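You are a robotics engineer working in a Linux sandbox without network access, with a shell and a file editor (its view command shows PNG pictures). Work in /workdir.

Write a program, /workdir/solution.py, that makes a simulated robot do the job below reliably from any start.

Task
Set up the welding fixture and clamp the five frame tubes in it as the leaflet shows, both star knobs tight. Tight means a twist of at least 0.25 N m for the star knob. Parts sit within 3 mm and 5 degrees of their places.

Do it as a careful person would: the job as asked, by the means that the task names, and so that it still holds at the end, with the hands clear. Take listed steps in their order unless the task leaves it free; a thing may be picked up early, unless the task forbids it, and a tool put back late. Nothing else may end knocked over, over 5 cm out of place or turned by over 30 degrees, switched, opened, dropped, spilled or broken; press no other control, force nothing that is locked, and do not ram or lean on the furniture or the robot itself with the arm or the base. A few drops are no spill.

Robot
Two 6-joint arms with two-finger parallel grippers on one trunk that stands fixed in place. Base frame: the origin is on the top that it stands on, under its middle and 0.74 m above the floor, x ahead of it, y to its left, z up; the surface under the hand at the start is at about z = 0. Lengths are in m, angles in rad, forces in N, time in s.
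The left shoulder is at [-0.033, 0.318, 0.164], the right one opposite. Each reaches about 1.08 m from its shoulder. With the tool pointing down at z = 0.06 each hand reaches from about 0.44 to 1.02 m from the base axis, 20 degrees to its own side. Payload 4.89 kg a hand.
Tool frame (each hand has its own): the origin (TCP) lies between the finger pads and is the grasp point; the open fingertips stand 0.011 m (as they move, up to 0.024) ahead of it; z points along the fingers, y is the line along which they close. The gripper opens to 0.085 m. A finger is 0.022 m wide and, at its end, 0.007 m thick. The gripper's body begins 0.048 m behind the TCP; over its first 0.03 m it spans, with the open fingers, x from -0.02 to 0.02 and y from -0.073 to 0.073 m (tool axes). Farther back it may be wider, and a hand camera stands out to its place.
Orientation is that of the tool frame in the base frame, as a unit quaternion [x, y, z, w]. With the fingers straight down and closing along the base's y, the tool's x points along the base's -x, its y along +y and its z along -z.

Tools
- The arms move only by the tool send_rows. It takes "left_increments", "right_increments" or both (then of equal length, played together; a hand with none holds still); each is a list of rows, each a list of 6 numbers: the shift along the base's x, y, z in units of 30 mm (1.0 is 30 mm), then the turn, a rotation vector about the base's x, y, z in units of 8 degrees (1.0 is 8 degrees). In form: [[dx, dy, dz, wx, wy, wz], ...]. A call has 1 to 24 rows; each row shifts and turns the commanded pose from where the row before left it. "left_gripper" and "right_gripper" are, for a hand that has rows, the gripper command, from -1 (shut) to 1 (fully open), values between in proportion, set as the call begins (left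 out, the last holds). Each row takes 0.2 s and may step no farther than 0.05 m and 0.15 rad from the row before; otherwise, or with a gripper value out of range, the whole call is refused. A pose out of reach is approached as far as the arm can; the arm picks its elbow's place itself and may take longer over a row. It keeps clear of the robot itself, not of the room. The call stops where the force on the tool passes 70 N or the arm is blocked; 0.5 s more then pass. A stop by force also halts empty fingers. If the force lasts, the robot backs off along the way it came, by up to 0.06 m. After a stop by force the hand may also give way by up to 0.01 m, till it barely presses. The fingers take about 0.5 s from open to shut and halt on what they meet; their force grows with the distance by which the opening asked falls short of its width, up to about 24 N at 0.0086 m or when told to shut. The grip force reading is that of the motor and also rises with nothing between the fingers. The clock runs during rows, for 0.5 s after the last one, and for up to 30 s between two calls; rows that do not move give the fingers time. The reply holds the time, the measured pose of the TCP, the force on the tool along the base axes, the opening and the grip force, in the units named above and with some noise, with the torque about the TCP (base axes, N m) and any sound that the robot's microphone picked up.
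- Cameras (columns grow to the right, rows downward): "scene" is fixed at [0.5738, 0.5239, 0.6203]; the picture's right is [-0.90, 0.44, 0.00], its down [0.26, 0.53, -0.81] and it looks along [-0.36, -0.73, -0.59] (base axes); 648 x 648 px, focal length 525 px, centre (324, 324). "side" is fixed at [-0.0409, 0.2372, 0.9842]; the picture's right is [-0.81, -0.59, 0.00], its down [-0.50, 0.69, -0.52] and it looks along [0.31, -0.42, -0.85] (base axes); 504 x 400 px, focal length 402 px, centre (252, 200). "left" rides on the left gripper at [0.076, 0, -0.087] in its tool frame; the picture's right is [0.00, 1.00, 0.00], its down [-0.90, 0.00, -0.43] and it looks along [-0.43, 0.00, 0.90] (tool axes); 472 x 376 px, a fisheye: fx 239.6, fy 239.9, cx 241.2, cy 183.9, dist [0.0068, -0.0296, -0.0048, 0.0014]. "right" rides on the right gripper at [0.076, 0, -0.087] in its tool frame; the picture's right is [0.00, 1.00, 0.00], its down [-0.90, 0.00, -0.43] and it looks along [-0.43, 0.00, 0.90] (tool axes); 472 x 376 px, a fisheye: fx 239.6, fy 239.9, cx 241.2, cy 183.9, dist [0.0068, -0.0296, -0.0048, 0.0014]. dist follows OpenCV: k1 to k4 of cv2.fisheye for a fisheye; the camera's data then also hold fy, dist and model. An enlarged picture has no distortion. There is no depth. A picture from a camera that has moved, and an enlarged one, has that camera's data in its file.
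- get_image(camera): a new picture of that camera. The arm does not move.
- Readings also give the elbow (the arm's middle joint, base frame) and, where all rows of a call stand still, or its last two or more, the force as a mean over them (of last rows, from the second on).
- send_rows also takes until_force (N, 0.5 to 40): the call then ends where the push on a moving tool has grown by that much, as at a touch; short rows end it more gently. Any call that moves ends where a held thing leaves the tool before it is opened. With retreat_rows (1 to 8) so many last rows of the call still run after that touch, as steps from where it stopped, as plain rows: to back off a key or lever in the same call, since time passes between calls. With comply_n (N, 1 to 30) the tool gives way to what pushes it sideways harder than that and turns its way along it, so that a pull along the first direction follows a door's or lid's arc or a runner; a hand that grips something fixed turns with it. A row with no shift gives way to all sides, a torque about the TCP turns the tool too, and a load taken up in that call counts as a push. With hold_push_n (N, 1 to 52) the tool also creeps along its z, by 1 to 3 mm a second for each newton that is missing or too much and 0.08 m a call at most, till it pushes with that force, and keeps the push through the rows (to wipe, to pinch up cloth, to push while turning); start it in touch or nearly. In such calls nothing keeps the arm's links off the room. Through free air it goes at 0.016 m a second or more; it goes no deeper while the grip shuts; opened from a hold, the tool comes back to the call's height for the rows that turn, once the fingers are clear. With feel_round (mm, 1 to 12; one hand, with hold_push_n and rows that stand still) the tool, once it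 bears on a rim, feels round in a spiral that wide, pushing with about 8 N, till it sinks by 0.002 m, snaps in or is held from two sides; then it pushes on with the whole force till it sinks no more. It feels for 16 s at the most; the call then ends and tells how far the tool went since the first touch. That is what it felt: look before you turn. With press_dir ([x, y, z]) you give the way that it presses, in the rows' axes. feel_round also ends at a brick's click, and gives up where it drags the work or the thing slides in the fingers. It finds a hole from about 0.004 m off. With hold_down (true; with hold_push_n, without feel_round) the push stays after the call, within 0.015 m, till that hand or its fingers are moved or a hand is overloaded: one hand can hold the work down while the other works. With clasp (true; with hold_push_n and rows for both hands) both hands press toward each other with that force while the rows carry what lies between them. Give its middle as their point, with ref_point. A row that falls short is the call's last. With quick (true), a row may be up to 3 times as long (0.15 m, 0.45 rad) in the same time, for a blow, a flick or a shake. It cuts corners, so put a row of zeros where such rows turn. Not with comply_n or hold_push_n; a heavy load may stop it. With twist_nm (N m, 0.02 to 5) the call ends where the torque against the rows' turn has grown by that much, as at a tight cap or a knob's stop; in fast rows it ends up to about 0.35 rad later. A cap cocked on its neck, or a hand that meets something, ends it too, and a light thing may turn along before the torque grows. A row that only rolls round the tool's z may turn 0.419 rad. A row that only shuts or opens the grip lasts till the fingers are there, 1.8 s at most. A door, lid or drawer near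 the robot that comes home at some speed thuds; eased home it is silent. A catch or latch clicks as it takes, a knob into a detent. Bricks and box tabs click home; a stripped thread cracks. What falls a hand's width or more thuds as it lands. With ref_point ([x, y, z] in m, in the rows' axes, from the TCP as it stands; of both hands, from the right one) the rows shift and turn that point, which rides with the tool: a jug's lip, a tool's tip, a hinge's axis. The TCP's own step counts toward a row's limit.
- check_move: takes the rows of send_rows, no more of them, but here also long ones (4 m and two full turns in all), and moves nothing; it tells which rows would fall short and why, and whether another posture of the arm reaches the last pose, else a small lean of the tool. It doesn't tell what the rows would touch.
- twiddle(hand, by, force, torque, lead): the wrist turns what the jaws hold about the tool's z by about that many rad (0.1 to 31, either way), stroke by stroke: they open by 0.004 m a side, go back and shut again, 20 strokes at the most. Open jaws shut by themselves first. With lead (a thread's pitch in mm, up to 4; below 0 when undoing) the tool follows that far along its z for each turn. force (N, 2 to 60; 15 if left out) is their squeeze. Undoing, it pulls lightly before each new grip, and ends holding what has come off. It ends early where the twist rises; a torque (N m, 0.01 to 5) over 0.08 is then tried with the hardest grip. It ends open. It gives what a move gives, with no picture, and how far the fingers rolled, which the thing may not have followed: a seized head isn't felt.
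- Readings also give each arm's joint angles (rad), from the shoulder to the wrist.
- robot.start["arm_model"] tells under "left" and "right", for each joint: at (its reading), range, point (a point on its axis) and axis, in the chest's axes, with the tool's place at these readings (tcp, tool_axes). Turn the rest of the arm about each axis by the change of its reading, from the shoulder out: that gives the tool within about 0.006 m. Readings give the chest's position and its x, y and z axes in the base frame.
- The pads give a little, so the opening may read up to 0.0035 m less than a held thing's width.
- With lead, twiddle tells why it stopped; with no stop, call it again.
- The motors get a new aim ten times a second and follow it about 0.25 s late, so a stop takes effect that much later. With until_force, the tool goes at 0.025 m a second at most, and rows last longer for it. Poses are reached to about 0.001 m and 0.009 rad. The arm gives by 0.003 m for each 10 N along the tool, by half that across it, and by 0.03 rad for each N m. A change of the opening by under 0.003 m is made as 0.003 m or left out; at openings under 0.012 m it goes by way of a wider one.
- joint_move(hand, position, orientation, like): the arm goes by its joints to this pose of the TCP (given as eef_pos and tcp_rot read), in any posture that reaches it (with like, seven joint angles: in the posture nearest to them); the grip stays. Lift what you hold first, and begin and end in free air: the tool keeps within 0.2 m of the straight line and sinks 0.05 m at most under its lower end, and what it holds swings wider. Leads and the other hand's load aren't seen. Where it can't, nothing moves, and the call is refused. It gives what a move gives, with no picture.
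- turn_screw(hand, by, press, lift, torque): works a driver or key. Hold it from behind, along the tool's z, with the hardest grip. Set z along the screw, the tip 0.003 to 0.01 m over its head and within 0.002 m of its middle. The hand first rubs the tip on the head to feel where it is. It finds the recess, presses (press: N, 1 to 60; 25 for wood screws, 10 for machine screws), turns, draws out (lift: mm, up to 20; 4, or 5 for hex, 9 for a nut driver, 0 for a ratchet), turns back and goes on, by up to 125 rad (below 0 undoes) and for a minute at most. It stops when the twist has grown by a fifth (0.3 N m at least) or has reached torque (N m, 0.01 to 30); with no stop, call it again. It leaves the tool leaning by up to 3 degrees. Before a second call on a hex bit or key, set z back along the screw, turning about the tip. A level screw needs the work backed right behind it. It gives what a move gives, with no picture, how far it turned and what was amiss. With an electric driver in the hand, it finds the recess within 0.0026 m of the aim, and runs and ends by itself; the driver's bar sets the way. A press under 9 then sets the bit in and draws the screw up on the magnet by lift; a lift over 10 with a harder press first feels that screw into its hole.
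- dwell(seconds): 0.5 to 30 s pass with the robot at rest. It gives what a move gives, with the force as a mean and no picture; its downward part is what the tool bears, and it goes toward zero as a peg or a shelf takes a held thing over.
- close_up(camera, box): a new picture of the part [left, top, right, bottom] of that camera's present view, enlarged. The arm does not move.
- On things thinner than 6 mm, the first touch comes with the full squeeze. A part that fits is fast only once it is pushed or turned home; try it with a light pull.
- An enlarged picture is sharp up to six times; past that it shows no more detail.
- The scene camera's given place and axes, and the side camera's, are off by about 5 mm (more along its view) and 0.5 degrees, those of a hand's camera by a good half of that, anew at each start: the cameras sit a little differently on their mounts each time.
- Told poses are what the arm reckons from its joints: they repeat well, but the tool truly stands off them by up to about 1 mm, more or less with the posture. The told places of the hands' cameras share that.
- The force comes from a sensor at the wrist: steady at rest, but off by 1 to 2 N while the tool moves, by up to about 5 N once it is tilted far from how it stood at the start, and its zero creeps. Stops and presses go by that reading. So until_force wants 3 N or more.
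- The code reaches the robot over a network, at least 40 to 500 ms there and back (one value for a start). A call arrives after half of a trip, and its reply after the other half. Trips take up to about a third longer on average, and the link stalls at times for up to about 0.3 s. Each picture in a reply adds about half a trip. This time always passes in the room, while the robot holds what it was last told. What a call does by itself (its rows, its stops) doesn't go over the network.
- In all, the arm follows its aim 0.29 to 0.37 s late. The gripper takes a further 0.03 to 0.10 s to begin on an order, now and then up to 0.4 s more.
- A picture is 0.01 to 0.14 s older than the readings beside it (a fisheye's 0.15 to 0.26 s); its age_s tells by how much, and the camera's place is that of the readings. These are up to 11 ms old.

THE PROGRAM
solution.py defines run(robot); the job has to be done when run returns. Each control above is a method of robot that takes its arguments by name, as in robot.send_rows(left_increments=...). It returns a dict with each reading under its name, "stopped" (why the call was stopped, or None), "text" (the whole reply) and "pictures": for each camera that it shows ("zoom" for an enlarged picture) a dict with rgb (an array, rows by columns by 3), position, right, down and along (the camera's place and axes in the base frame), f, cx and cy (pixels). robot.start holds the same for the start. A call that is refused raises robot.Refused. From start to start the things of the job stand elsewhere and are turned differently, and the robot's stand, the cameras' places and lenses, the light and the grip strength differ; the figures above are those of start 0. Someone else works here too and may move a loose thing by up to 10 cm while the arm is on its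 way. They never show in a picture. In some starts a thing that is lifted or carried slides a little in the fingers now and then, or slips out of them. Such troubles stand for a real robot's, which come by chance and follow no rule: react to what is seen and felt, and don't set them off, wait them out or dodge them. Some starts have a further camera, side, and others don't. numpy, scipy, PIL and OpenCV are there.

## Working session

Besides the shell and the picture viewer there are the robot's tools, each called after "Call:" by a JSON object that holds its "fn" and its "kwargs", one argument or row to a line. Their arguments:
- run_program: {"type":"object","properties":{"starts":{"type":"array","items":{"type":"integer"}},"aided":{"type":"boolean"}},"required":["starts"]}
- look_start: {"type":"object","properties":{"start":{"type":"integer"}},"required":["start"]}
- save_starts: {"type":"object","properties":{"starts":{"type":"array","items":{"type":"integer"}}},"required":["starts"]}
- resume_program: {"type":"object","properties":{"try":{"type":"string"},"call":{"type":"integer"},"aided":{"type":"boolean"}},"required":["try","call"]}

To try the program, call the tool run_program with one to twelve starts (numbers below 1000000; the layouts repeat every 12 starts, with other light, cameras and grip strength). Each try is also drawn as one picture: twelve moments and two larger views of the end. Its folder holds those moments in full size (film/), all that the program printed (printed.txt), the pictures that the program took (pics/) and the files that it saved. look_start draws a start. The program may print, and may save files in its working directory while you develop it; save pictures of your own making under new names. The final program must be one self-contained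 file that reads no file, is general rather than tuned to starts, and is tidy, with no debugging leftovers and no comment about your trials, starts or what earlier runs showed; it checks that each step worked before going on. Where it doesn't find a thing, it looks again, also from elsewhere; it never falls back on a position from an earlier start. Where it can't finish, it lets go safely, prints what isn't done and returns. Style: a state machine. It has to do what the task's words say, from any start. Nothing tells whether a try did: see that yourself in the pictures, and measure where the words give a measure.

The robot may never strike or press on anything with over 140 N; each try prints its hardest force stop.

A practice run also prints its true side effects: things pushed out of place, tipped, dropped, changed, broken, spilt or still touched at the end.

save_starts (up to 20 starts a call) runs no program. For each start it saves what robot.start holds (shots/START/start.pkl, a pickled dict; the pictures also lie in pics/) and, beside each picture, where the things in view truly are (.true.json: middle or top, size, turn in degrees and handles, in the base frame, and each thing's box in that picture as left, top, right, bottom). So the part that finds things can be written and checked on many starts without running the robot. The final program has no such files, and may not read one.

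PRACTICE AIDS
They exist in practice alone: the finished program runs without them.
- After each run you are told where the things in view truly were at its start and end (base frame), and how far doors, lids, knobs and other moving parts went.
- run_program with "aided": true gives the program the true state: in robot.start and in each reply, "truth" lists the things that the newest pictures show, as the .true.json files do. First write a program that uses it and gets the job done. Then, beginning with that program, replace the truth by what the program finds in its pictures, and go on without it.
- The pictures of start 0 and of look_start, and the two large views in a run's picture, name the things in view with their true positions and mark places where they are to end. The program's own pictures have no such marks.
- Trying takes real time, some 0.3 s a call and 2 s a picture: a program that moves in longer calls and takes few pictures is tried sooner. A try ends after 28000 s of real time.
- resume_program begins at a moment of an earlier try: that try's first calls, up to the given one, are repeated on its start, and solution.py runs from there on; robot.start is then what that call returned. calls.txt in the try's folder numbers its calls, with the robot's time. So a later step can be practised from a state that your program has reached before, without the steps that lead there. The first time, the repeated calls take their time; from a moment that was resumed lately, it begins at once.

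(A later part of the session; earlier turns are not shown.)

```bash
cd /workdir && cat src/70_plans.py src/80_seating.py
```

```text
# ------------------------------------------------------------------ planning a transfer

MOST_TILT = np.radians(52)
SPARES = ((0.008, 0.9), (0.014, 0.3), (0.022, 0.0))         # fingers wider than the part, and the cost
LIFTS = np.array([0, 0.01, 0.022, 0.036, 0.05, 0.065, 0.08, 0.1, 0.12])


@dataclass
class Berth:
    """A tool pose to which the hand can come straight down."""

    pose: np.ndarray
    opening: float
    lift: float
    cost: float

    @property
    def hover(self):
        return shifted(self.pose, Z * self.lift)


@dataclass
class Goal:
    """Poses, in the plate's frame, any of which will do for a part. Without a place it is set aside."""

    poses: np.ndarray
    cost: float = 0.0
    place: Place = None


@dataclass
class Plan:
    hand: Hand
    part: Part
    grip: np.ndarray            # the tool in the part's frame
    width: float
    pick: Berth
    target: np.ndarray          # the part in the plate's frame
    drop: Berth
    goal: Goal
    cost: float

    @property
    def place(self):
        return self.goal.place


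@cache
def all_grips(kind):
    """Every way to hold a kind of part: tool poses in its frame, widths and costs."""
    own, grips = Solids(kind.body + kind.pegs), []
    for point, axis, width, cost in kind.grips:
        balls = hand_balls(width + 0.008)
        downward = X if axis[2] == 1 else unit(axis[2] * axis - Z)
        for k, side, (rank, (ahead, aside)) in itertools.product(range(24), (1, -1), enumerate(kind.depths)):
            y, z = side * axis, apply(turn(axis * k * np.pi / 12), downward)
            pose = frame(point, np.c_[np.cross(y, z), y, z]) @ frame((aside, 0, ahead - fingertip(width)))
            if np.min(own.distance(apply(pose, balls[:, :3])) - balls[:, 3]) > 0.002:
                grips.append((pose, width, cost + 0.6 * rank))
    return tuple(map(np.array, zip(*grips)))


def berth(arm, solids, pose, width, load):
    """The best opening and height from which to come down to a tool pose, or None."""
    q, allowed = arm.solve([shifted(pose, Z * lift) for lift in LIFTS])
    q, options = q[:np.argmin(np.r_[allowed, False])], []
    for spare, cost in SPARES if len(q) > 3 else ():
        balls = hand_balls(width, width + spare)
        free = Space(arm, solids, np.vstack([balls, load])).slack(q[3:]) > -0.004
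        top = 3 + np.argmax(free)
        tool, links = arm.clearance(q[:top], balls, solids)
        if not free.any() or tool.min() < 0.0008 or links.min() < 0.008:
            break
        heights = apply(pose, balls[:, :3])[:, 2] - balls[:, 3]
        cramp = np.max(0.6 * np.minimum(heights - heights.min(), 0.012) - tool, initial=0)
        cost += 200 * cramp + 40 * max(0.025 - links.min(), 0)
        options.append(Berth(pose, width + spare, LIFTS[top], cost))
    return min(options, key=lambda option: option.cost, default=None)


def strain(arm, poses, most_tilt, tilt_cost):
    """Joint angles for tool poses and how awkward they are; infinite where the arm cannot."""
    tilt = np.arccos(np.clip(-poses[:, 2, 2], -1, 1))
    q, cost = np.zeros((len(poses), 6)), np.full(len(poses), np.inf)
    sound = np.flatnonzero((tilt < most_tilt) & (np.abs(poses[:, 2, 1]) < 0.45))
    if len(sound):
        q[sound], allowed = arm.solve(poses[sound])
        sound = sound[allowed]
        margin = np.minimum(q[sound] - arm.limits[:, 0], arm.limits[:, 1] - q[sound])
        cost[sound] = tilt_cost * tilt[sound] + 5 * np.maximum(0.3 - margin, 0).sum(1)
    return q, cost


class Planner:
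    """Chooses the hand, the grip and the target for a part."""

    def __init__(self, work):
        self.work = work
        self.spurned = []               # (hand, tool pose) at which something went wrong

    def to_places(self, places):
        return [Goal(place.pose @ np.array(place.kind.alike), place=place) for place in places]

    def aside(self, part, hand, taker):
        """Goals on free spots of the bench that suit a hand, and the one that takes the part from there."""
        kind, plate = part.kind, self.work.plate
        spots = np.array(list(itertools.product(np.arange(-0.32, 0.28, 0.03), np.arange(-0.52, 0.53, 0.03), [0.012 - PLATE_TOP])))
        reaches = [length(apply(plate, spots)[:, :2] - h.arm.shoulder[:2]) for h in (hand, taker)]
        solids = Solids(self.work.things(but=part))
        room = solids.distance(apply(plate, spots))
        costs = 15 * np.maximum(np.abs(np.array(reaches) - 0.55) - 0.2, 0).sum(0) + 30 * (0.1 - room)
        costs += length(apply(plate, spots) - self.work.whereabouts(part)) + 0.5 * length(spots)
        alike, goals, used = np.array(kind.alike[::1 + len(kind.alike) // 9]), [], []
        for k in sorted(np.flatnonzero(room > 0.035), key=costs.__getitem__):
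            if len(used) < 6 and all(length(spots[k] - spot) > 0.07 for spot in used):
                before = len(goals)
                for (rank, rest), yaw in itertools.product(enumerate(kind.rests), np.arange(8) * np.pi / 4):
                    pose = kind.resting(rest, yaw, *spots[k, :2], -PLATE_TOP)
                    skin = apply(plate @ pose, kind.skin)
                    gap = solids.distance(skin).min()
                    if gap > 0.022 and over(BENCH, plate, skin).all():
                        goals.append(Goal(pose @ alike, costs[k] + 8 * rank + 20 * max(0.05 - gap, 0)))
                used += [spots[k]] * (len(goals) > before)
        return goals

    def plan(self, hand, part, goals, limit=np.inf):
        """The cheapest way for a hand to bring a part to one of the goals, or None."""
        kind, arm = part.kind, hand.arm
        if part is hand.held:
            grips, widths, costs = inverse(part.pose)[None], np.array([hand.width]), np.zeros(1)
            q = hand.joints[None]
        else:
            grips, widths, costs = all_grips(kind)
            q, extra = strain(arm, part.pose @ grips, MOST_TILT, 2)
            costs = costs + extra + self._spite(hand, part.pose @ grips) + 0.1 * np.abs(q - hand.joints) @ Arm.LEVERS
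            grips, widths, costs, q = (a[costs < limit] for a in (grips, widths, costs, q))
        rows = []
        for goal in goals if len(grips) else ():
            screwed = goal.place is not None and kind is KNOB
            drops = (self.work.plate @ goal.poses[:, None] @ grips).reshape(-1, 4, 4)
            ends, extra = strain(arm, drops, 0.12 if screwed else MOST_TILT, 8 if kind in TUBES else 5)
            extra += screwed * 0.5 * (np.pi + ends[:, 5] * arm.mirror[1]) + self._spite(hand, drops)
            n, g = np.divmod(np.arange(len(drops)), len(grips))
            total = goal.cost + costs[g] + extra + 0.1 * np.abs(ends - q[g]) @ Arm.LEVERS
            rows += [(total[k], g[k], goal.poses[n[k]], drops[k], goal) for k in np.flatnonzero(total < limit)]
        solids, berths, best = self.work.obstacles(hand, but=part), {}, None

        def berth_at(pose, g):
            key = tuple(np.round(pose[:3].ravel(), 3))
            if key not in berths:
                berths[key] = berth(arm, solids, pose, widths[g], kind.balls(inverse(grips[g])))
            return berths[key]

        for cost, g, target, pose, goal in sorted(rows, key=lambda row: row[0]):
            if cost >= limit or len(berths) > 500:
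                break
            pick = Berth(hand.pose, 0, 0, 0) if part is hand.held else berth_at(part.pose @ grips[g], g)
            drop = pick and berth_at(pose, g)
            if drop and cost + pick.cost + drop.cost < limit:
                limit = cost + pick.cost + drop.cost
                best = Plan(hand, part, grips[g], widths[g], pick, target, drop, goal, limit)
        return best

    def _spite(self, hand, poses):
        """What it costs to try again near poses that failed."""
        cost = np.zeros(len(poses))
        for who, pose in self.spurned:
            if who is hand:
                near = length(poses[:, :3, 3] - pose[:3, 3]) < 0.05
                cost += near * (0.5 + 2 * (length((poses - pose)[:, :3, :3].reshape(-1, 9)) < 0.3))
        return cost

    def direct(self, parts, places, hands):
        """The cheapest plan that brings one of the parts to one of the places, or None."""
        best, goals = None, self.to_places(places)
        for hand, part in itertools.product(hands, parts):
            best = self.plan(hand, part, goals, best.cost if best else DEAREST) or best
        return best

    def relay(self, part, places, hands):
        """A plan that sets a part aside; if possible so that it can go to one of the places from there."""
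        spot = apply(self.work.plate, places[0].pose[:3, 3] if places else np.zeros(3))
        taker = min(self.work.hands, key=lambda h: abs(length(spot[:2] - h.arm.shoulder[:2]) - 0.55))
        fallback = None
        for hand in sorted(hands, key=lambda h: h is not taker):
            goals = self.aside(part, hand, taker)
            for _ in range(10):
                plan = self.plan(hand, part, goals)
                if plan is None:
                    break
                with self.work.without(part):
                    if not places or self.direct([Part(part.kind, self.work.plate @ plan.target)], places, self.work.hands):
                        return plan
                fallback = fallback or plan
                goals = [goal for goal in goals if goal is not plan.goal]
        return fallback

    def wrench(self, place):
        """A hand, and the berth in which its fingers stand round a knob on its stud."""
        options = []
        for hand, yaw in itertools.product(self.work.hands, np.arange(8) * np.pi / 4):
            pose = hand.plate @ tool_down(place.pose[:3, 3] + Z * (0.011 + fingertip(0.044)), yaw)
            found = berth(hand.arm, self.work.obstacles(hand), pose, 0.06, np.zeros((0, 4)))
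            if found:
                q, cost = strain(hand.arm, pose[None], MOST_TILT, 0)
                options.append((found.cost + cost[0] + abs(q[0, 5]) + 0.3 * np.abs(q[0] - hand.joints) @ Arm.LEVERS, hand, found))
        if not options:
            raise Trouble("no hand can get at the knob")
        return min(options, key=lambda option: option[0])[1:]

    def best(self, parts, places, hands):
        """A plan for one of the parts: straight to one of the places, or else by way of the bench."""
        relays = (self.relay(part, places, hands) for part in sorted(parts, key=lambda part: part.failures))
        return self.direct(parts, places, hands) or next(filter(None, relays), None)


# ------------------------------------------------------------------ seating a part by touch

SEATED = 0.0035                 # a part that stops this close above its place is in
TUBE_SEATED = 0.008
TIGHT = 0.25                    # N m
TIGHTEN_TO = 0.4


def height_over(hand, target):
    """How far the middle of the held part is above that of its target."""
    middle = hand.held.kind.middle
    return apply(hand.load, middle)[2] - apply(target, middle)[2]


def come_down(hand, pose):
    """Line the held part up over a pose and lower it there, where nothing should be in its way."""
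    over_it = shifted(pose, Z * max(height_over(hand, pose), 0))
    if hand.lower(over_it, 10) or hand.lower(pose, 8):
        raise Trouble(f"the {hand.held.kind.name} met something {1000 * height_over(hand, pose):.0f} mm too early")


def check_depth(hand, target):
    if height_over(hand, target) > (TUBE_SEATED if hand.held.kind in TUBES else SEATED):
        raise Trouble(f"the {hand.held.kind.name} stopped {1000 * height_over(hand, target):.0f} mm above its place")


def set_down(hand, target):
    """Stand the held part on the bench."""
    come_down(hand, shifted(target, Z * 0.02))
    hand.lower(shifted(target, -Z * 0.008), 3.5, step=0.0015)


def push_home(hand, target):
    """Bring pegs into their holes, or a bore down its stud."""
    come_down(hand, shifted(target, Z * (hand.held.kind.entry + 0.013)))
    hand.lower(shifted(target, -Z * 0.003), 8, step=0.002)
    if height_over(hand, target) > SEATED:
        hand.follow([hand.aim] * 4, hold_push_n=14, feel_round=4, press_dir=[0, 0, -1])
        hand.check_hold()
    check_depth(hand, target)


def lay_tube(hand, target, outward, way):
    """Lay a tube between its stops, which leave it hardly any play.

    One end goes down first and feels for its stop, then the other end follows,
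    and last the tube is pushed outward against the corner blocks.
    """
    half = hand.held.kind.body[0].half[2]
    along = way * target[:3, 2]
    inside = shifted(target, -0.003 * outward)
    raised = shifted(inside, Z * 0.013)
    pivot = raised[:3, 3] + along * half - Z * 0.003
    tilted = turn_about(pivot, np.cross(Z, along) * 0.01 / half) @ raised
    come_down(hand, shifted(tilted, -along * (0.003 + 0.03 * half)))
    for force in (4, 8):
        if not hand.lower(shifted(tilted, along * 0.02), force, step=0.001):
            raise Trouble("the tube's end did not find its stop")
        found = along * ((hand.load[:3, 3] - tilted[:3, 3]) @ along)
        if found @ along > -0.0015:
            break
    hand.lower(shifted(raised, found), 10, step=0.002)
    hand.lower(shifted(inside, found + Z * 0.002), 10, step=0.002)
    check_depth(hand, shifted(target, Z * 0.002))
    if outward.any():
        if not hand.lower(shifted(target, found + Z * 0.002 + 0.005 * outward), 6, step=0.001):
            raise Trouble("the tube's side did not find the corner blocks")
    hand.lower(shifted(hand.aim @ hand.held.pose, -Z * 0.005), 8, step=0.001)
    check_depth(hand, target)


def start_thread(hand, target):
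    """Set a knob on its stud and turn it on until a light pull shows that it has caught."""
    on_top = shifted(target, Z * KNOB.entry)
    come_down(hand, shifted(on_top, Z * 0.005))
    if not hand.lower(shifted(on_top, -Z * 0.004), 4, step=0.001):
        raise Trouble("the knob did not find its stud")
    poses = np.array([turn_about(target[:3, 3], -Z * 0.14 * k) @ hand.aim for k in range(1, 41)])
    q, allowed = hand.arm.solve(poses)
    allowed &= np.r_[True, np.abs(np.diff(q[:, 5])) < 1]
    poses = poses[:np.argmin(np.r_[allowed, False])]
    for part in (poses[:20], poses[20:]):
        if len(part):
            hand.follow(shifted(part, Z * (hand.aim[2, 3] - part[0, 2, 3])), hold_push_n=5, press_dir=[0, 0, -1])
    hand.check_hold()
    if not hand.lower(shifted(hand.load, Z * 0.004), 4, step=0.001):
        raise Trouble("the knob's thread did not catch")


def screw_down(hand):
    """Twiddle the knob between the open fingers down its stud until the twist rises."""
    working = hand.aim
    for _ in range(6):
        reply = hand.note(hand.robot.twiddle(hand=hand.name, by=12, force=20, torque=TIGHTEN_TO, lead=1000 * THREAD_PITCH))
        hand.aim = hand.pose
        hand.line(working)
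        if twist_reached(hand) > TIGHT + 0.05:
            return
    raise Trouble("the knob does not get tight")


def twist_reached(hand):
    """Turn the knob on slowly in a firm grip. Returns the twist that it has borne."""
    working = hand.aim
    hand.grip(0)
    if abs(hand.width - 0.046) > 0.005:
        raise Trouble("there is no knob between the fingers")
    hand.force()
    slack = hand.read("torque")[2]
    hand.follow([working @ turn(Z * 0.02 * k) for k in range(1, 21)], twist_nm=TIGHTEN_TO - 0.05)
    twist = hand.read("torque")[2] - slack
    hand.grip(0.06)
    hand.line(working)
    return twist
```

```bash
cd /workdir && cat src/90_job.py dev/trace.py dev/opt.py dev/lib.py
```

```text
# ------------------------------------------------------------------ the job

MOST_TROUBLES = 40
MOST_SURVEYS = 4
CALIBRATION_VIEWS = ((-0.03, -0.13, DOWN, 0.0), (0.05, -0.13, leaning(1.57, 0.3), 1.57), (0, 0, leaning(0, 0.5), 0.0),
                     (0.05, 0.13, DOWN, -1.57), (-0.03, 0.13, leaning(-1.57, 0.3), -2.8))


def patch(x, y, z, radius):
    """Points spread over a level square."""
    span = np.linspace(-radius, radius, 5)
    return np.array([(x + a, y + b, z) for a in span for b in span])


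def outer_points(kind, pose):
    """The points of a part that a look from above should see."""
    points = apply(pose, kind.skin)
    return points[points[:, 2] > np.median(points[:, 2]) - 0.001]


def misplacement(kind, pose, place):
    """How far and by what angle a part is off a place."""
    shift = length(apply(pose, kind.middle) - apply(place, kind.middle))
    if kind in (PIN, WASHER, KNOB):
        lean = angle(pose[:3, 2], place[:3, 2])
        return shift, min(lean, np.pi - lean) if kind is WASHER else lean
    return shift, min(length(difference(pose, place @ like)[1]) for like in kind.alike)


class Job:
    """A state machine: each state is a method that acts, checks, and returns the next state."""

    def __init__(self, robot):
        self.robot, self.work = robot, Workplace(robot)
        self.planner = Planner(self.work)
        self.places = leaflet_places()
        self.plan = None                # the transfer under way
        self.place = None               # the place that has just been filled
        self.views = []                 # close views of its part
        self.seen = None                # that part's pose as the hand last saw it
        self.lost = None                # (kind, spot) of a part that is not where it was
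        self.troubles = self.surveys = self.attempts = 0

    def run(self):
        state = self.find_fixture
        while state:
            state = self.step(state)

    def step(self, state):
        try:
            return state()
        except (Trouble, self.robot.Refused) as trouble:
            print(f"{state.__name__}: {trouble}")
            self.troubles += 1
            if state == self.finish:
                return self.report
            return self.recover if self.troubles < MOST_TROUBLES else self.finish

    # ---- getting to know the bench

    def find_fixture(self):
        work = self.work
        for height, hand in itertools.product((0.42, 0.52), work.hands):
            for y in np.array([-0.45, -0.2, 0.05, -0.7]) * hand.arm.mirror[1]:
                work.call_on(hand)
                work.travel(hand, tool_down((0.38, y, height)))
                plate, share = find_plate(work.snap(hand, patch(0.42, y, 0, 0.3)))
                if share > 0.8:
                    work.plate = plate
                    work.choose_parking()
                    return self.calibrate
        print("The fixture plate was not found.")
        return self.finish

    def calibrate(self):
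        """Each hand measures the plate and its own camera's mount."""
        work = self.work
        for hand in [hand for hand in work.hands if hand.plate is None]:
            views = [work.look(apply(work.plate, HOLES[length(HOLES - (x, y, 0)) < 0.11] + 0.002 * Z), 0.22, hand,
                               margin=0.02, sight=sight, yaw=yaw) for x, y, sight, yaw in CALIBRATION_VIEWS]
            views = [view for view in views if view]
            if len(views) > 1:
                plate, misfit = calibrate(hand.camera, views, work.plate, Solids(work.furniture()))
                if misfit > 0.0005:
                    raise Trouble("the plate's holes do not fit the pictures")
                hand.plate = plate
                work.plate = turn(Z * difference(np.eye(4), plate)[1][2], (*plate[:2, 3], PLATE_TOP))
        ready = [hand for hand in work.hands if hand.plate is not None]
        if not ready:
            raise Trouble("no hand can get a good look at the plate")
        for hand in work.hands:
            if hand.plate is None:
                hand.plate, hand.camera.grey = work.plate, ready[0].camera.grey
        return self.survey

    def survey(self):
        """Look the whole bench over, each time from another side, for the parts that are not known."""
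        work, views = self.work, []
        sight = leaning(2.1 * self.surveys, 0.35) if self.surveys else DOWN
        self.surveys += 1
        standing = Solids(surroundings(work.plate) + mast())
        for row, y in enumerate(np.linspace(0.5, -0.5, 6)):
            for x in (-0.28, -0.05, 0.2)[::1 if row % 2 else -1]:
                points = apply(work.plate, patch(x, y, -0.02, 0.11))
                points = points[standing.distance(points) > 0]
                if len(points) > 3:
                    points[:, 2] = ground(work.plate, points) + 0.02
                    views.append(work.look(points, 0.36, margin=0.08, sight=sight))
        views = [view for view in views if view]
        corners = apply(work.plate, [(x, y, 0) for x in BENCH[0] for y in BENCH[1]])
        self.take_stock(views, Chart(corners.min(0)[:2], corners.max(0)[:2], work.plate), KINDS)
        return self.choose

    def take_stock(self, views, chart, kinds):
        """Forget loose parts that are gone from their spots, and find those that are missing."""
        work = self.work
        for part in [part for part in work.parts if part.place is None]:
            near, solids = showing(views, part.kind, part.pose), Solids(work.things(but=part))
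            in_sight = any(view.sees(outer_points(part.kind, part.pose), solids).all() for view in near)
            if in_sight and refined(part.kind, part.pose, near, solids).score < FOUND:
                work.parts.remove(part)
        for kind in kinds:
            missing = kind.count - sum(part.kind is kind for part in work.parts)
            if missing:
                work.parts += find_parts(kind, missing, views, chart, work.plate, work.things())

    def search(self):
        """Look round the spot where a part went missing."""
        work, (kind, spot) = self.work, self.lost
        points = patch(spot[0], spot[1], 0, 0.09)
        points[:, 2] = ground(work.plate, points) + 0.03
        views = [work.look(points, 0.3 + kind.size / 2, margin=0.08 + kind.size / 2, sight=sight)
                 for sight in (DOWN, leaning(1.2, 0.4), leaning(-1.2, 0.4))]
        reach = 0.22 + kind.size
        self.take_stock([view for view in views if view], Chart(spot[:2] - reach, spot[:2] + reach, work.plate), KINDS)
        found = sum(part.kind is kind for part in work.parts) == kind.count
        return self.choose if found or self.surveys >= MOST_SURVEYS else self.survey

    # ---- one transfer

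    def open_places(self):
        """The places that the leaflet's present step still has to fill."""
        waiting = [place for place in self.places if not place.done]
        return [place for place in waiting if place.step == waiting[0].step]

    def wanted(self, part):
        return [place for place in self.open_places() if place.kind is part.kind and place.part is None]

    def choose(self):
        """Decide what comes next. Whatever lies astray on the plate is cleared first."""
        work, places = self.work, self.open_places()
        self.plan, self.attempts = None, 0
        if not places:
            return self.finish
        for self.place in [place for place in places if place.part]:
            return self.tighten if self.place.kind is KNOB else self.verify
        loose = [part for part in work.parts if part.place is None]
        astray = [part for part in loose if over(PLATE, work.plate, part.middle)]
        parts = astray[:1] or [part for part in loose if part.kind is places[0].kind]
        self.plan = parts and self.planner.best(parts, self.wanted(parts[0]), work.hands)
        if self.plan:
            return self.inspect
        if self.surveys < MOST_SURVEYS:
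            return self.survey
        print(f"No {places[0].kind.name} was found within reach.")
        return self.finish

    def inspect(self):
        """Look at the part closely, for it may have been moved, and plan anew with what is seen."""
        work, hand, part = self.work, self.plan.hand, self.plan.part
        kind, pick = part.kind, self.plan.pick.pose
        with work.without(part):
            things = work.things()
        view = work.look(outer_points(kind, part.pose), 0.2 + kind.size, hand, margin=0.08,
                         sight=leaning(np.arctan2(pick[1, 1], pick[0, 1]), 0.3), yaw=np.arctan2(-pick[1, 0], -pick[0, 0]))
        if view is None:
            raise Trouble(f"the {hand.name} hand cannot get a look at the {kind.name}")
        options = [refined(kind, part.pose, [view], Solids(things))]
        if options[0].score < 0.6:
            options[0].score += 0.1
            reach = 0.13 + kind.size
            chart = Chart(part.middle[:2] - reach, part.middle[:2] + reach, work.plate)
            options += candidates(kind, 1, [view], chart, work.plate, things, False)
        found = best_of(options, 1, work.furniture())
        if not found:
            work.parts.remove(part)
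            self.plan, self.lost = None, (kind, part.middle)
            return self.search
        moved = misplacement(kind, found[0].pose, part.pose)[0] > 0.01
        part.pose, self.views = found[0].pose, [view]
        plan = self.planner.plan(hand, part, [self.plan.goal])
        if moved or plan is None or plan.cost > self.plan.cost + 3:
            part.failures += 1
            if part.failures > 8:
                raise Trouble(f"the {kind.name} cannot be pinned down")
            return self.choose
        self.plan = plan
        return self.approach

    def approach(self):
        """Hover over the part and measure it once more from there."""
        work, plan = self.work, self.plan
        hand, part, kind = plan.hand, plan.part, plan.part.kind
        hand.grip(plan.pick.opening)
        work.travel(hand, plan.pick.hover)
        points = outer_points(kind, part.pose)
        points = points[length(points - plan.pick.pose[:3, 3]) < 0.09]
        view = work.snap(hand, np.vstack([points + 0.02 * way for way in (X, Y, -X, -Y)]))
        solids = Solids(work.things(but=part))
        self.seen = fit(kind, part.pose, self.views + [view], solids, NEARLY_LYING if kind is BLOCK else LYING, reaches=(0.004, 0.002, 0.001))
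        if score(kind, self.seen, [view], solids) < FOUND - 0.1:
            part.failures += 1
            if part.failures % 3 == 0:
                raise Trouble(f"the {kind.name} does not show where it should be")
            return self.inspect
        return self.grasp

    def grasp(self):
        work, plan = self.work, self.plan
        hand, part = plan.hand, plan.part
        target = self.seen @ plan.grip
        above_it = shifted(target, 0.028 * unit(Z - target[2, 1] * target[:3, 1]))
        hand.line(shifted(above_it, Z * (plan.pick.lift - 0.028)))
        if hand.line(above_it, until_force=6) or hand.line(target, step=0.003, until_force=5):
            short = hand.pose[2, 3] - target[2, 3]
            if short > 0.003:
                raise Trouble(f"the fingers met something {1000 * short:.0f} mm above the {part.kind.name}")
            hand.line(shifted(hand.aim, Z * 0.0012))
        hand.grip(0)
        if abs(hand.width - plan.width) > 0.005:
            raise Trouble(f"the fingers shut to {1000 * hand.width:.0f} mm on the {part.kind.name}")
        work.parts.remove(part)
        shift, vector = difference(np.eye(4), inverse(target) @ hand.pose)      # the pads centre the part
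        part.pose = inverse(plan.grip @ turn(vector * Y, shift * (X + Z)))
        hand.held, hand.held_width = part, hand.width
        if hand.lower(shifted(hand.aim @ part.pose, Z * plan.pick.lift), 25, step=0.01):
            raise Trouble(f"the {part.kind.name} is stuck")
        return self.carry

    def carry(self):
        self.work.travel(self.plan.hand, self.plan.drop.hover)
        self.plan.hand.check_hold()
        return self.gauge

    def gauge(self):
        """Measure how the part sits in the fingers, where it may have slid."""
        work, plan = self.work, self.plan
        hand, part, kind = plan.hand, plan.part, plan.part.kind
        points = apply(hand.load, kind.skin)
        points = points[length(points - hand.pose[:3, 3]) < 0.1]
        view = work.snap(hand, np.vstack([points + 0.012 * way for way in (X, Y, -X, -Y)]))
        hand.check_hold()
        held = fit_held(kind, hand.load, view)
        if held.score > FOUND - 0.1:
            part.pose = inverse(view.tool) @ held.pose
        tool = work.plate @ plan.target @ inverse(part.pose)
        slid = length(difference(tool, plan.drop.pose)[0]) > 0.003 or angle(tool[:3, 2], plan.drop.pose[:3, 2]) > 0.06
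        if slid:
            self.plan = self.planner.plan(hand, part, [plan.goal], DEAREST if plan.place else np.inf)
            if self.plan is None:
                self.plan = plan
                return self.put_aside
            return self.carry
        return self.seat

    def put_aside(self):
        """Put the held part on the bench to take it afresh."""
        hand, part = self.plan.hand, self.plan.part
        plan = self.planner.relay(part, self.wanted(part), [hand])
        if plan is None:
            raise Trouble(f"there is no spot to put the {part.kind.name} down")
        self.plan, self.attempts = plan, 0
        return self.carry

    def seat(self):
        plan = self.plan
        hand, kind = plan.hand, plan.part.kind
        target = hand.plate @ plan.target
        self.attempts += 1
        if plan.place is None:
            set_down(hand, target)
        elif kind in TUBES:
            outward = hand.plate[:3, :3] @ np.sign(plan.target[:3, 3] * (1, 1, 0))
            leans = np.sign(hand.pose[:3, 2] @ target[:3, 2] + 1e-9)
            lay_tube(hand, target, outward, leans * (-1) ** (self.attempts - 1))
        elif kind is KNOB:
            start_thread(hand, target)
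        else:
            push_home(hand, target)
        return self.release

    def release(self):
        work, plan = self.work, self.plan
        hand, part = plan.hand, plan.part
        hand.grip(plan.drop.opening)
        hand.held, part.pose = None, work.plate @ plan.target
        work.parts.append(part)
        if plan.place:
            part.place, plan.place.part = plan.place, part
        if hand.line(shifted(hand.aim, Z * plan.drop.lift), until_force=15):
            raise Trouble("the hand caught on something as it rose")
        return self.choose

    def tighten(self):
        """Turn a knob that has been started on its stud until it is tight."""
        work = self.work
        hand, spot = self.planner.wrench(self.place)
        work.call_on(hand)
        hand.grip(spot.opening)
        work.travel(hand, spot.hover)
        if hand.line(spot.pose, step=0.005, until_force=6):
            raise Trouble("the fingers met something above the knob")
        screw_down(hand)
        if hand.line(spot.hover, until_force=15):
            raise Trouble("the hand caught on something as it rose")
        return self.verify

    def verify(self):
        """See that the part is in its place."""
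        work, place = self.work, self.place
        part, kind = place.part, place.kind
        hand = min(work.hands, key=lambda hand: length(hand.pose[:3, 3] - part.middle))
        view = work.look(outer_points(kind, part.pose), 0.17 + kind.size, hand, margin=0.03)
        solids = Solids(work.things(but=part))
        target = hand.plate @ inverse(work.plate) @ part.pose
        seen = refined(kind, target, [view], solids)
        shift, turned = misplacement(kind, seen.pose, target)
        if seen.score < FOUND - 0.1 or shift > 0.0025 or turned > 0.07:
            print(f"{place.label}: not in its place")
            work.parts.remove(part)
            place.part, self.lost = None, (kind, part.middle)
            return self.search
        place.done = True
        return self.choose

    # ---- when something goes wrong, and at the end

    def recover(self):
        """Get clear, find out what is in the hand, and take the job up again."""
        work, plan = self.work, self.plan
        for hand in work.hands:
            hand.follow([hand.aim] * 2)
            hand.aim = hand.pose
            if hand.held and not hand.holds():
                self.lost = hand.held.kind, work.whereabouts(hand.held)
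                hand.held = self.plan = None
            if not hand.held and hand.opening == 0:
                hand.grip(hand.width + 0.012)
            work.rise(hand)
        if work.plate is None:
            return self.find_fixture
        if any(hand.plate is None for hand in work.hands):
            return self.calibrate
        if plan and self.plan is None:
            return self.search
        if plan and plan.hand.held:
            self.attempts += not self.attempts
            return self.carry if self.attempts < 3 else self.put_aside
        if plan and plan.part.place is None:
            plan.part.failures += 1
            self.planner.spurned.append((plan.hand, plan.pick.pose))
        return self.choose

    def finish(self):
        for hand in self.work.hands:
            self.work.rise(hand)
            self.work.park(hand)
        return self.report

    def report(self):
        undone = [place.label for place in self.places if not place.done]
        print("Not done: " + "; ".join(undone) if undone else "The fixture is set up and both knobs are tight.")


def run(robot):
    Job(robot).run()


# ---- development only: tracing and checkpoints
import pickle,time,os
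np.set_printoptions(precision=4,suppress=True,linewidth=200)
_log=open('trace.txt','w'); _J=None; _calls=[0]; _truth=[]; _fits=[]; RESUME=None
def L(*a): print(*a,file=_log,flush=True)
class _Robot:
    def __init__(s,r): s.r=r; s.start=r.start; s.Refused=r.Refused
    def __getattr__(s,n):
        def f(**k):
            rep=getattr(s.r,n)(**k); _calls[0]+=1
            if 'truth' in rep and rep['truth']: _truth[:]=rep['truth']
            opts={a:(round(float(b),2) if 'gripper' in a else b) for a,b in k.items() if 'increments' not in a and a not in('box',)}
            if n in('twiddle',) or rep.get('stopped') or 'hold_push_n' in k or 'until_force' in k or 'twist_nm' in k or any('gripper' in a for a in k):
                h='left' if any(a.startswith('left') for a in k) or k.get('hand')=='left' else 'right'
                extra=[l for l in rep['text'].split('\n') if not l.startswith(('left_','right_','chest','clock','truth')) and 'joints allow' not in l]
                L('     ',_calls[0],n,opts,np.array(rep[h+'_eef_pos']),'F',np.round(rep[h+'_force'],1),'T',np.round(rep[h+'_torque'],2),'w',rep[h+'_width'],' '.join(extra).replace('the force on the tool changed by as much as was asked; the commanded pose now lies on the row\'s line, as far along as the tool got','TOUCH')[:500])
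            return rep
        return f
def _dump(v): return dict(rgb=v.rgb,told=v.told,f=v.focal,c=v.centre,tool=v.tool,balls=v.balls,arms=[(p.pose,p.half,p.radius) for p in v.arms.prisms],name=v.camera.name,error=v.camera.error,grey=v.camera.grey)
_views=[]; _snap=Workplace.snap
def _snap2(s,hand,points):
    v=_snap(s,hand,points); v.n=len(_views); _views.append(v); os.makedirs('views',exist_ok=True)
    d=_dump(v); d.update(state=_state[0],parts=[(p.kind.name,p.pose,p.place is not None) for p in s.parts],plate=s.plate,hplate=hand.plate,held=hand.held and (hand.held.kind.name,hand.held.pose),target=_J.plan and (_J.plan.part.kind.name,_J.plan.target,_J.plan.part.pose))
    pickle.dump(d,open(f'views/{v.n}.pkl','wb')); return v
Workplace.snap=_snap2
def _terr(kind,pose):
    c=apply(pose,(kind.corners.min(0)+kind.corners.max(0))/2)
    T=[t for t in _truth if t['name']==kind.name and length(c-t['centre'])<0.03]
    return '' if not T else f"truth_err {np.round((c-T[0]['centre'])*1000,1)} tilt {T[0]['tilt']}"
_fh=fit_held
def fit_held(kind,pose,view):
    p=_fh(kind,pose,view); s,r=difference(pose,p.pose); A=view.tool[:3,:3]
    s=(apply(p.pose,kind.middle)-apply(pose,kind.middle))@A
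    L(f'   held v{view.n} score {p.score:.2f} shift {np.round(s*1000,1)} turn {np.round(np.degrees(r@A),1)}',_terr(kind,pose),'->',_terr(kind,p.pose)); _fits.append((view.n,kind.name,p.pose)); return p
_sc=score
def score(kind,pose,views,solids):
    v=_sc(kind,pose,views,solids)
    if _state[0] in('inspect','approach','verify','tighten','audit') and len(views)==1:
        L(f'   {_state[0]} v{views[0].n} {kind.name} score {v:.2f} at {apply(pose,kind.middle)}',_terr(kind,pose)); _fits.append((views[0].n,kind.name,pose))
    return v
_state=['']; _step=Job.step
def _save(j):
    w=j.work
    return dict(calls=_calls[0],plate=w.plate,hands=[(h.aim,h.opening,h.plate,h.camera.error,h.camera.grey,h.camera.mount,h.camera.focal,h.camera.centre,h.camera.size) for h in w.hands],
      parts=[(p.kind.name,p.pose,p.place and j.places.index(p.place)) for p in w.parts],done=[p.done for p in j.places],start={k:v for k,v in j.robot.start.items()})
_checks={}
def _step2(j,state):
    _state[0]=state.__name__; t=time.time()
    if state.__name__=='choose':
        c=_save(j); _checks[_calls[0]]=c
        if len(_checks)>1: c.pop('start')
        pickle.dump(_checks,open('checks.pkl','wb'))
    L(state.__name__,'call',_calls[0],'clock',j.work.readings['clock'])
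    nxt=_step(j,state)
    if state.__name__ in('choose','inspect','put_aside') and j.plan:
        p=j.plan; L(f"   plan {p.hand.name} {p.part.kind.name} {np.round(p.part.middle,3)} -> {p.place.label if p.place else np.round(p.target[:3,3],2)} cost {p.cost:.1f} tilt {np.degrees(angle(p.pick.pose[:3,2],-Z)):.0f}/{np.degrees(angle(p.drop.pose[:3,2],-Z)):.0f}")
    if state.__name__ in('survey','search'): L('   known',[(p.kind.name[-4:],round(p.score,2)) for p in j.work.parts if p.place is None])
    if nxt and nxt.__name__=='recover': L('   TROUBLE')
    pickle.dump(_fits,open('fits.pkl','wb'))
    return nxt
Job.step=_step2
_print=print
def print(*a,**k):
    _print(*a,**k)
    if 'file' not in k: _print('   >>',*a,file=_log,flush=True)
def run(robot):
    global _J
    r=_Robot(robot); t0=time.time()
    if RESUME:
        C=pickle.load(open(f'/workdir/runs/{RESUME[0]}/checks.pkl','rb')); c=C[RESUME[1]]; now=robot.start
        r.start={**C[min(C)]['start'],**{k:v for k,v in now.items() if k not in('pictures','arm_model')}}; _calls[0]=RESUME[1]
    j=_J=Job(r); w=j.work
    if not RESUME: j.run()
    else:
        w.plate=c['plate']; w.choose_parking(); j.surveys=1
        for h,d in zip(w.hands,c['hands']): h.aim,h.opening,h.plate,h.camera.error,h.camera.grey,h.camera.mount,h.camera.focal,h.camera.centre,h.camera.size=d
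        for n,pose,pl in c['parts']:
            p=Part({k.name:k for k in KINDS}[n],pose,0.8); w.parts.append(p)
            if pl is not None: p.place=j.places[pl]; p.place.part=p
        for p,d in zip(j.places,c['done']): p.done=d
        state=j.choose
        while state: state=j.step(state)
    print(f'real {time.time()-t0:.0f}s troubles {j.troubles}')
MOST_TROUBLES=12
import pickle,glob,json,sys,time
exec(''.join(open(f).read() for f in sorted(glob.glob('/workdir/src/*.py'))))
np.set_printoptions(precision=4,suppress=True,linewidth=200)
YC=[-.34,-.44,-.09,-.04,-.54,-.14,-.44,-.54,-.44,-.54,-.44,-.04]
def start(s): return pickle.load(open(f'/workdir/shots/{s}/start.pkl','rb'))
def workplace(s):
    class R: start=globals()['start'](s%12)
    w=Workplace(R); w.plate=frame((.405,YC[s%12],.04)); return w
class NoCam: error=np.eye(4); name='fixed'
def fixed_view(p): return View(p,NoCam,np.eye(4),np.zeros((1,4)),[])
def draw_prisms(im,view,prisms,col=(0,255,0),sc=1):
    for p in prisms:
        a,b=p.ring(-p.half[2]),p.ring(p.half[2])
        segs=[(a[i-1],a[i]) for i in range(len(a))]+[(b[i-1],b[i]) for i in range(len(a))]+[(a[i],b[i]) for i in range(0,len(a),max(1,len(a)//4))]
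        for u,v in segs:
            P=np.linspace(u,v,12); ok=apply(inverse(view.pose),P)[:,2]>0.03
            if ok.sum()>1:
                uv=view.project(P[ok])*sc-0.5
                cv2.polylines(im,[np.int32(np.clip(uv,-1e4,1e4)*16)],False,col,1,cv2.LINE_AA,4)
def save(path,ims,cols):
    h=max(i.shape[0] for i in ims); w=max(i.shape[1] for i in ims)
    M=np.zeros((h*((len(ims)+cols-1)//cols),w*cols,3),np.uint8)
    for j,i in enumerate(ims):
        if i.ndim==2: i=np.dstack([i]*3)
        M[(j//cols)*h:(j//cols)*h+i.shape[0],(j%cols)*w:(j%cols)*w+i.shape[1]]=np.clip(i,0,255)
    cv2.imwrite(path,M[:,:,::-1])
def undump(d,cams):
    R=d['told']
    p=dict(rgb=d['rgb'],position=R[:3,3],right=R[:3,0],down=R[:3,1],along=R[:3,2],f=d['f'],cx=d['c'][0],cy=d['c'][1])
    v=View(p,cams[d['name']],d['tool'],np.zeros((1,4)),[Prism(*a) for a in d['arms']]); v.balls=d['balls']; return v
def load_survey(path):
    s=int(path.rstrip('/').split('start')[1]); D=pickle.load(open(path+'/survey.pkl','rb')); w=workplace(s)
    cams={h.name:h.camera for h in w.hands}
    for n,c in cams.items(): c.error=D['error'][n]
    w.plate=D['plate']
    return w,{k:[undump(d,cams) for d in v] for k,v in D['cal'].items()},[undump(d,cams) for d in D['survey']],[undump(d,cams) for d in D['search']]
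def truth(s):
    out=[]
    for f in sorted(glob.glob(f'/workdir/shots/{s%12}/pics/*.true.json')):
        for t in json.load(open(f))['things']:
            if not any(t['name']==o['name'] and length(np.subtract(t['centre'],o['centre']))<0.005 for o in out): out.append(t)
    return out
def draw_part(im,v,kind,pose,col=(0,255,0),S=Solids([]),sc=1,off=(0,0)):
    pts,nor=visible_outline(v,kind,pose,S)
    for q in (v.project(apply(pose,pts))-PIXEL_MIDDLE+0.5-off)*sc: cv2.circle(im,(int(q[0]),int(q[1])),1 if sc>1 else 0,col,-1)
def crop(v,kind,pose,size=240,S=Solids([]),layer=None):
    m=apply(pose,kind.middle); c=v.project(m); r=int(min(kind.size,0.08)*1.5*v.scale(m))+4
    o=np.int32(c)-r; src=v.rgb if layer is None else np.uint8(np.dstack([layer*255]*3))
    big=cv2.copyMakeBorder(src,1000,1000,1000,1000,cv2.BORDER_CONSTANT)[o[1]+1000:o[1]+1000+2*r,o[0]+1000:o[0]+1000+2*r]
    if big.shape[0]!=2*r or big.shape[1]!=2*r: return np.zeros((size,size,3),np.uint8)
    im=cv2.resize(big,(size,size),interpolation=cv2.INTER_CUBIC); draw_part(im,v,kind,pose,(0,255,0),S,size/(2*r),o); return im
BYNAME={k.name:k for k in KINDS}
```

```bash
cd /workdir; cat dev/t_find.py dev/t_plan.py dev/t_held.py dev/brief.py dev/showfits.py dev/edit.py; ls runs; free -m; nproc
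```

```text
exec(open('/workdir/dev/lib.py').read())
def centre(p):
    c=p.kind.corners; return apply(p.pose,(c.min(0)+c.max(0))/2)
if __name__=='__main__':
  for path in sys.argv[1:]:
    w,cal,sur,sea=load_survey(path); s=int(path.split('start')[1]); T=truth(s)
    for h in w.hands: h.plate,_=calibrate(h.camera,cal[h.name],w.plate,Solids(w.furniture()))
    w.plate=turn(Z*difference(np.eye(4),w.plate)[1][2],(*w.plate[:2,3],PLATE_TOP))
    t=time.time(); c=apply(w.plate,[(x,y,0) for x in BENCH[0] for y in BENCH[1]])
    chart=Chart(c.min(0)[:2],c.max(0)[:2],w.plate)
    for k in KINDS: w.parts+=find_parts(k,k.count,sur+cal['right'],chart,w.plate,w.things())
    parts=w.parts
    print(path,len(parts),'t',round(time.time()-t,1))
    for k in KINDS:
        out=[]
        for p in parts:
            if p.kind is k:
                d=min([centre(p)-t['centre'] for t in T if t['name']==k.name]+[np.ones(3)],key=length)
                out.append(f"{p.score:.2f} {np.round(d*1000,1) if length(d)<0.03 else np.round(p.middle,3)}"+(f" t{np.degrees(angle(p.pose[:3,2],Z)):.1f}" if k is BLOCK else ''))
        print('  ',k.name,' | '.join(out))
    pickle.dump([(p.kind.name,p.pose) for p in parts],open(f'dev/parts{s}.pkl','wb'))
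exec(open('/workdir/dev/lib.py').read())
def from_truth(s,w):
    parts=[]
    for t in truth(s):
        k=BYNAME[t['name']]; yaw=np.radians(t['yaw']); c=np.array(t['centre'])
        if k is BLOCK: R=turn(Z*yaw)@(k.rests[0] if t['tilt']>10 else np.eye(4))
        elif k is PIN: R=turn(Z*yaw)@(turn(Y*np.pi/2) if t['tilt']>10 else np.eye(4))
        elif k in TUBES: R=turn(Z*yaw)@turn(Y*np.pi/2)
        else: R=turn(Z*yaw)
        R[:3,3]=0; m=(k.corners.min(0)+k.corners.max(0))/2
        c[2]={0.013:0.0125}.get(c[2],c[2])
        parts.append(Part(k,shifted(R,c-apply(R,m))))
    return parts
def set_joints(h,q):
    pose=h.arm.forward(q)[0][0]; j=np.zeros(7); j[Arm.JOINTS]=q
    h.readings.update({h.name+'_joint angles':j,h.name+'_eef_pos':pose[:3,3],h.name+'_tcp_rot':Rotation.from_matrix(pose[:3,:3]).as_quat()})
tilt=lambda p: int(round(np.degrees(angle(p[:3,2],-Z))))
if __name__=='__main__':
  for s in map(int,sys.argv[1:]):
    w=workplace(s); w.choose_parking()
    try: w.parts=[Part(BYNAME[n],p) for n,p in pickle.load(open(f'dev/parts{s}.pkl','rb'))]
    except FileNotFoundError: w.parts=from_truth(s,w)
    for h in w.hands: set_joints(h,h.parking)
    P=Planner(w); places=leaflet_places(); t0=time.time(); out=[]
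    for it in range(30):
        todo=[p for p in places if p.part is None]
        if not todo: break
        todo=[p for p in todo if p.step==todo[0].step]
        loose=[p for p in w.parts if p.kind is todo[0].kind and p.place is None]
        if not loose:
            todo[0].part=True; continue
        t=time.time(); plan=P.best(loose,todo,w.hands)
        if plan is None: out.append(f'NOPLAN {todo[0].label} {[p.middle for p in loose]}'); todo[0].part=True; w.parts.remove(loose[0]); continue
        h=plan.hand; set_joints(w.other(h),w.other(h).parking)
        q0=h.arm.solve(plan.pick.hover)[0][0]; q1=h.arm.solve(plan.drop.hover)[0][0]
        w.parts.remove(plan.part); sp=Space(h.arm,w.obstacles(h),np.vstack([hand_balls(plan.width),plan.part.kind.balls(inverse(plan.grip))]))
        try: n=len(sp.path(q0,q1,w.rng))
        except Trouble: n='NOPATH'
        set_joints(h,q1); w.parts.append(plan.part)
        plan.part.pose=w.plate@plan.target; plan.part.place=plan.place
        if plan.place: plan.place.part=plan.part
        (plan.cost>3 or not plan.place or n=="NOPATH") and out.append(f"{plan.part.kind.name.split()[-1][:4]}{h.name[0].upper()}{'' if plan.place else '*ASIDE'} c{plan.cost:.1f} t{tilt(plan.pick.pose)}/{tilt(plan.drop.pose)} o{(plan.pick.opening-plan.width)*1000:.0f}/{(plan.drop.opening-plan.width)*1000:.0f}"+(f' n{n}' if n!=1 else ''))
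    print(s,f'{time.time()-t0:.0f}s',' | '.join(out),flush=True)
exec(open('/workdir/dev/lib.py').read()); import re
show=[a for a in sys.argv[1:] if ':' in a]; ims=[]
for run in [a for a in sys.argv[1:] if ':' not in a]:
    s=int(run.split('start')[1]); w=workplace(s); cams={h.name:h.camera for h in w.hands}; last=-9; T={}
    for l in open(f'/workdir/runs/{run}/trace.txt'):
        m=re.match(r'\s+held v(\d+).*?(?:truth_err (\[.*?\]) tilt (\d+))?\s*(->.*)?$',l)
        if m: T[int(m.group(1))]=re.sub(r'\s+',' ',(m.group(2) or '')+' t'+(m.group(3) or ''))
    for n in T:
        d=pickle.load(open(f'/workdir/runs/{run}/views/{n}.pkl','rb')); v=undump(d,cams); v.camera.error=d['error']; v.camera.grey=d['grey']
        first=n!=last+1; last=n
        if first: held=d['held']
        elif f'{s}:{n}' not in show: continue
        kind=BYNAME[held[0]]; pose=v.tool@held[1]; t=time.time(); p=slide(kind,pose,v,(-held[1][:3,:3]@d["target"][2][2,:3] if False else -v.tool[2,:3],-v.tool[2,:3])); m=1; p=pose if p is None else p; A=v.tool[:3,:3]
        sh=(apply(p,kind.middle)-apply(pose,kind.middle))@A*1000; r=np.degrees(difference(pose,p)[1]@A)[1]
        if first and (length(sh)>0.1 or abs(r)>0.1 or m<0.5 or '-a' in sys.argv) or not first: print(f'{s}:{n} {kind.name[-9:]} m {m:.2f} x {sh[0]:.1f} z {sh[2]:.1f} p {r:.0f} |',T[n] if first else '',f'{time.time()-t:.1f}s')
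        if f'{s}:{n}' in show:
            im=v.rgb.copy()
            for q,c in((pose,(255,0,0)),(p,(0,255,0))):
                for u in v.project(apply(q,visible_outline(v,kind,q,Solids([]),True)[0])): cv2.circle(im,(int(u[0]),int(u[1])),1,c,-1)
            cv2.putText(im,f"{s}:{n}",(4,14),0,0.5,(255,255,0),1); ims.append(im)
if ims: save('/workdir/v/fits.png',ims,min(3,len(ims)))
import sys,re
# brief.py RUN [from_call to_call] : compact trace
t=open(f'/workdir/runs/{sys.argv[1]}/trace.txt').read().split('\n')
a,b=(int(sys.argv[2]),int(sys.argv[3])) if len(sys.argv)>3 else (0,10**9); call=0
for l in t:
    m=re.match(r'\w+ call (\d+)',l) or re.match(r'\s+(\d+) \w+ \{',l)
    if m: call=int(m.group(1))
    if not a<=call<=b or 'TROUBLE' in l: continue
    if re.match(r'\w+ call',l):
        if l.split()[0] in('choose','seat','search','survey','tighten','recover','put_aside'): print(' '.join(l.split()[:3:2]))
        continue
    l=re.sub(r'\s+',' ',l).replace('send_rows ','').replace("'until_force': ",'uf').replace("_gripper': ",'').replace('stopped in row ','row').replace(' (right hand)','').replace(' (left hand)','').replace('truth_err','te').replace('0.0','.0').replace('[ ','[').replace(' ]',']').replace("'",'')
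    l=re.sub(r' T \[[^\]]*\]','',l) if 'twi' not in l and '-T' not in sys.argv else l
    print(l[:int(sys.argv[4]) if len(sys.argv)>4 and sys.argv[4].isdigit() else 150])
exec(open('/workdir/dev/lib.py').read())
run=sys.argv[1]; s=int(run.split('start')[1]); w=workplace(s); cams={h.name:h.camera for h in w.hands}
F=pickle.load(open(f'/workdir/runs/{run}/fits.pkl','rb')); ims=[]
for n in map(int,sys.argv[2:]):
    d=pickle.load(open(f'/workdir/runs/{run}/views/{n}.pkl','rb')); v=undump(d,cams); v.camera.error=d['error']; v.camera.grey=d['grey']
    im=v.rgb.copy()
    if d['held']: draw_part(im,v,BYNAME[d['held'][0]],v.tool@d['held'][1],(255,0,0))
    for m,k,p in F:
        if m==n: draw_part(im,v,BYNAME[k],p,(0,255,0))
    cv2.putText(im,f"{n} {d['state']}",(4,14),0,0.5,(255,255,0),1); ims.append(im)
save('/workdir/v/fits.png',ims,min(len(ims),3))
def sub(path,*pairs):
    path='/workdir/src/'+path; s=open(path).read()
    for a,b in zip(pairs[::2],pairs[1::2]):
        assert s.count(a)==1,(s.count(a),a[:70]); s=s.replace(a,b)
    open(path,'w').write(s)
def between(path,a,b,new):
    path='/workdir/src/'+path; s=open(path).read(); assert s.count(a)==1,(s.count(a),a)
    i=s.index(a); j=s.index(b,i+1) if b else len(s); open(path,'w').write(s[:i]+new+s[j:])
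002_start6
003_start6
004_start6
005_start2
006_start6
007_start3
008_start3
009_start3
010_start3
010_start4
011_start0
011_start1
011_start10
011_start11
011_start2
011_start3
011_start4
011_start5
011_start6
011_start7
011_start8
011_start9
012_start0
013_start3
014_start13
014_start15
014_start17
               total        used        free      shared  buff/cache   available
Mem:            3984         344        3466          13         395        3640
Swap:              0           0           0
2
```

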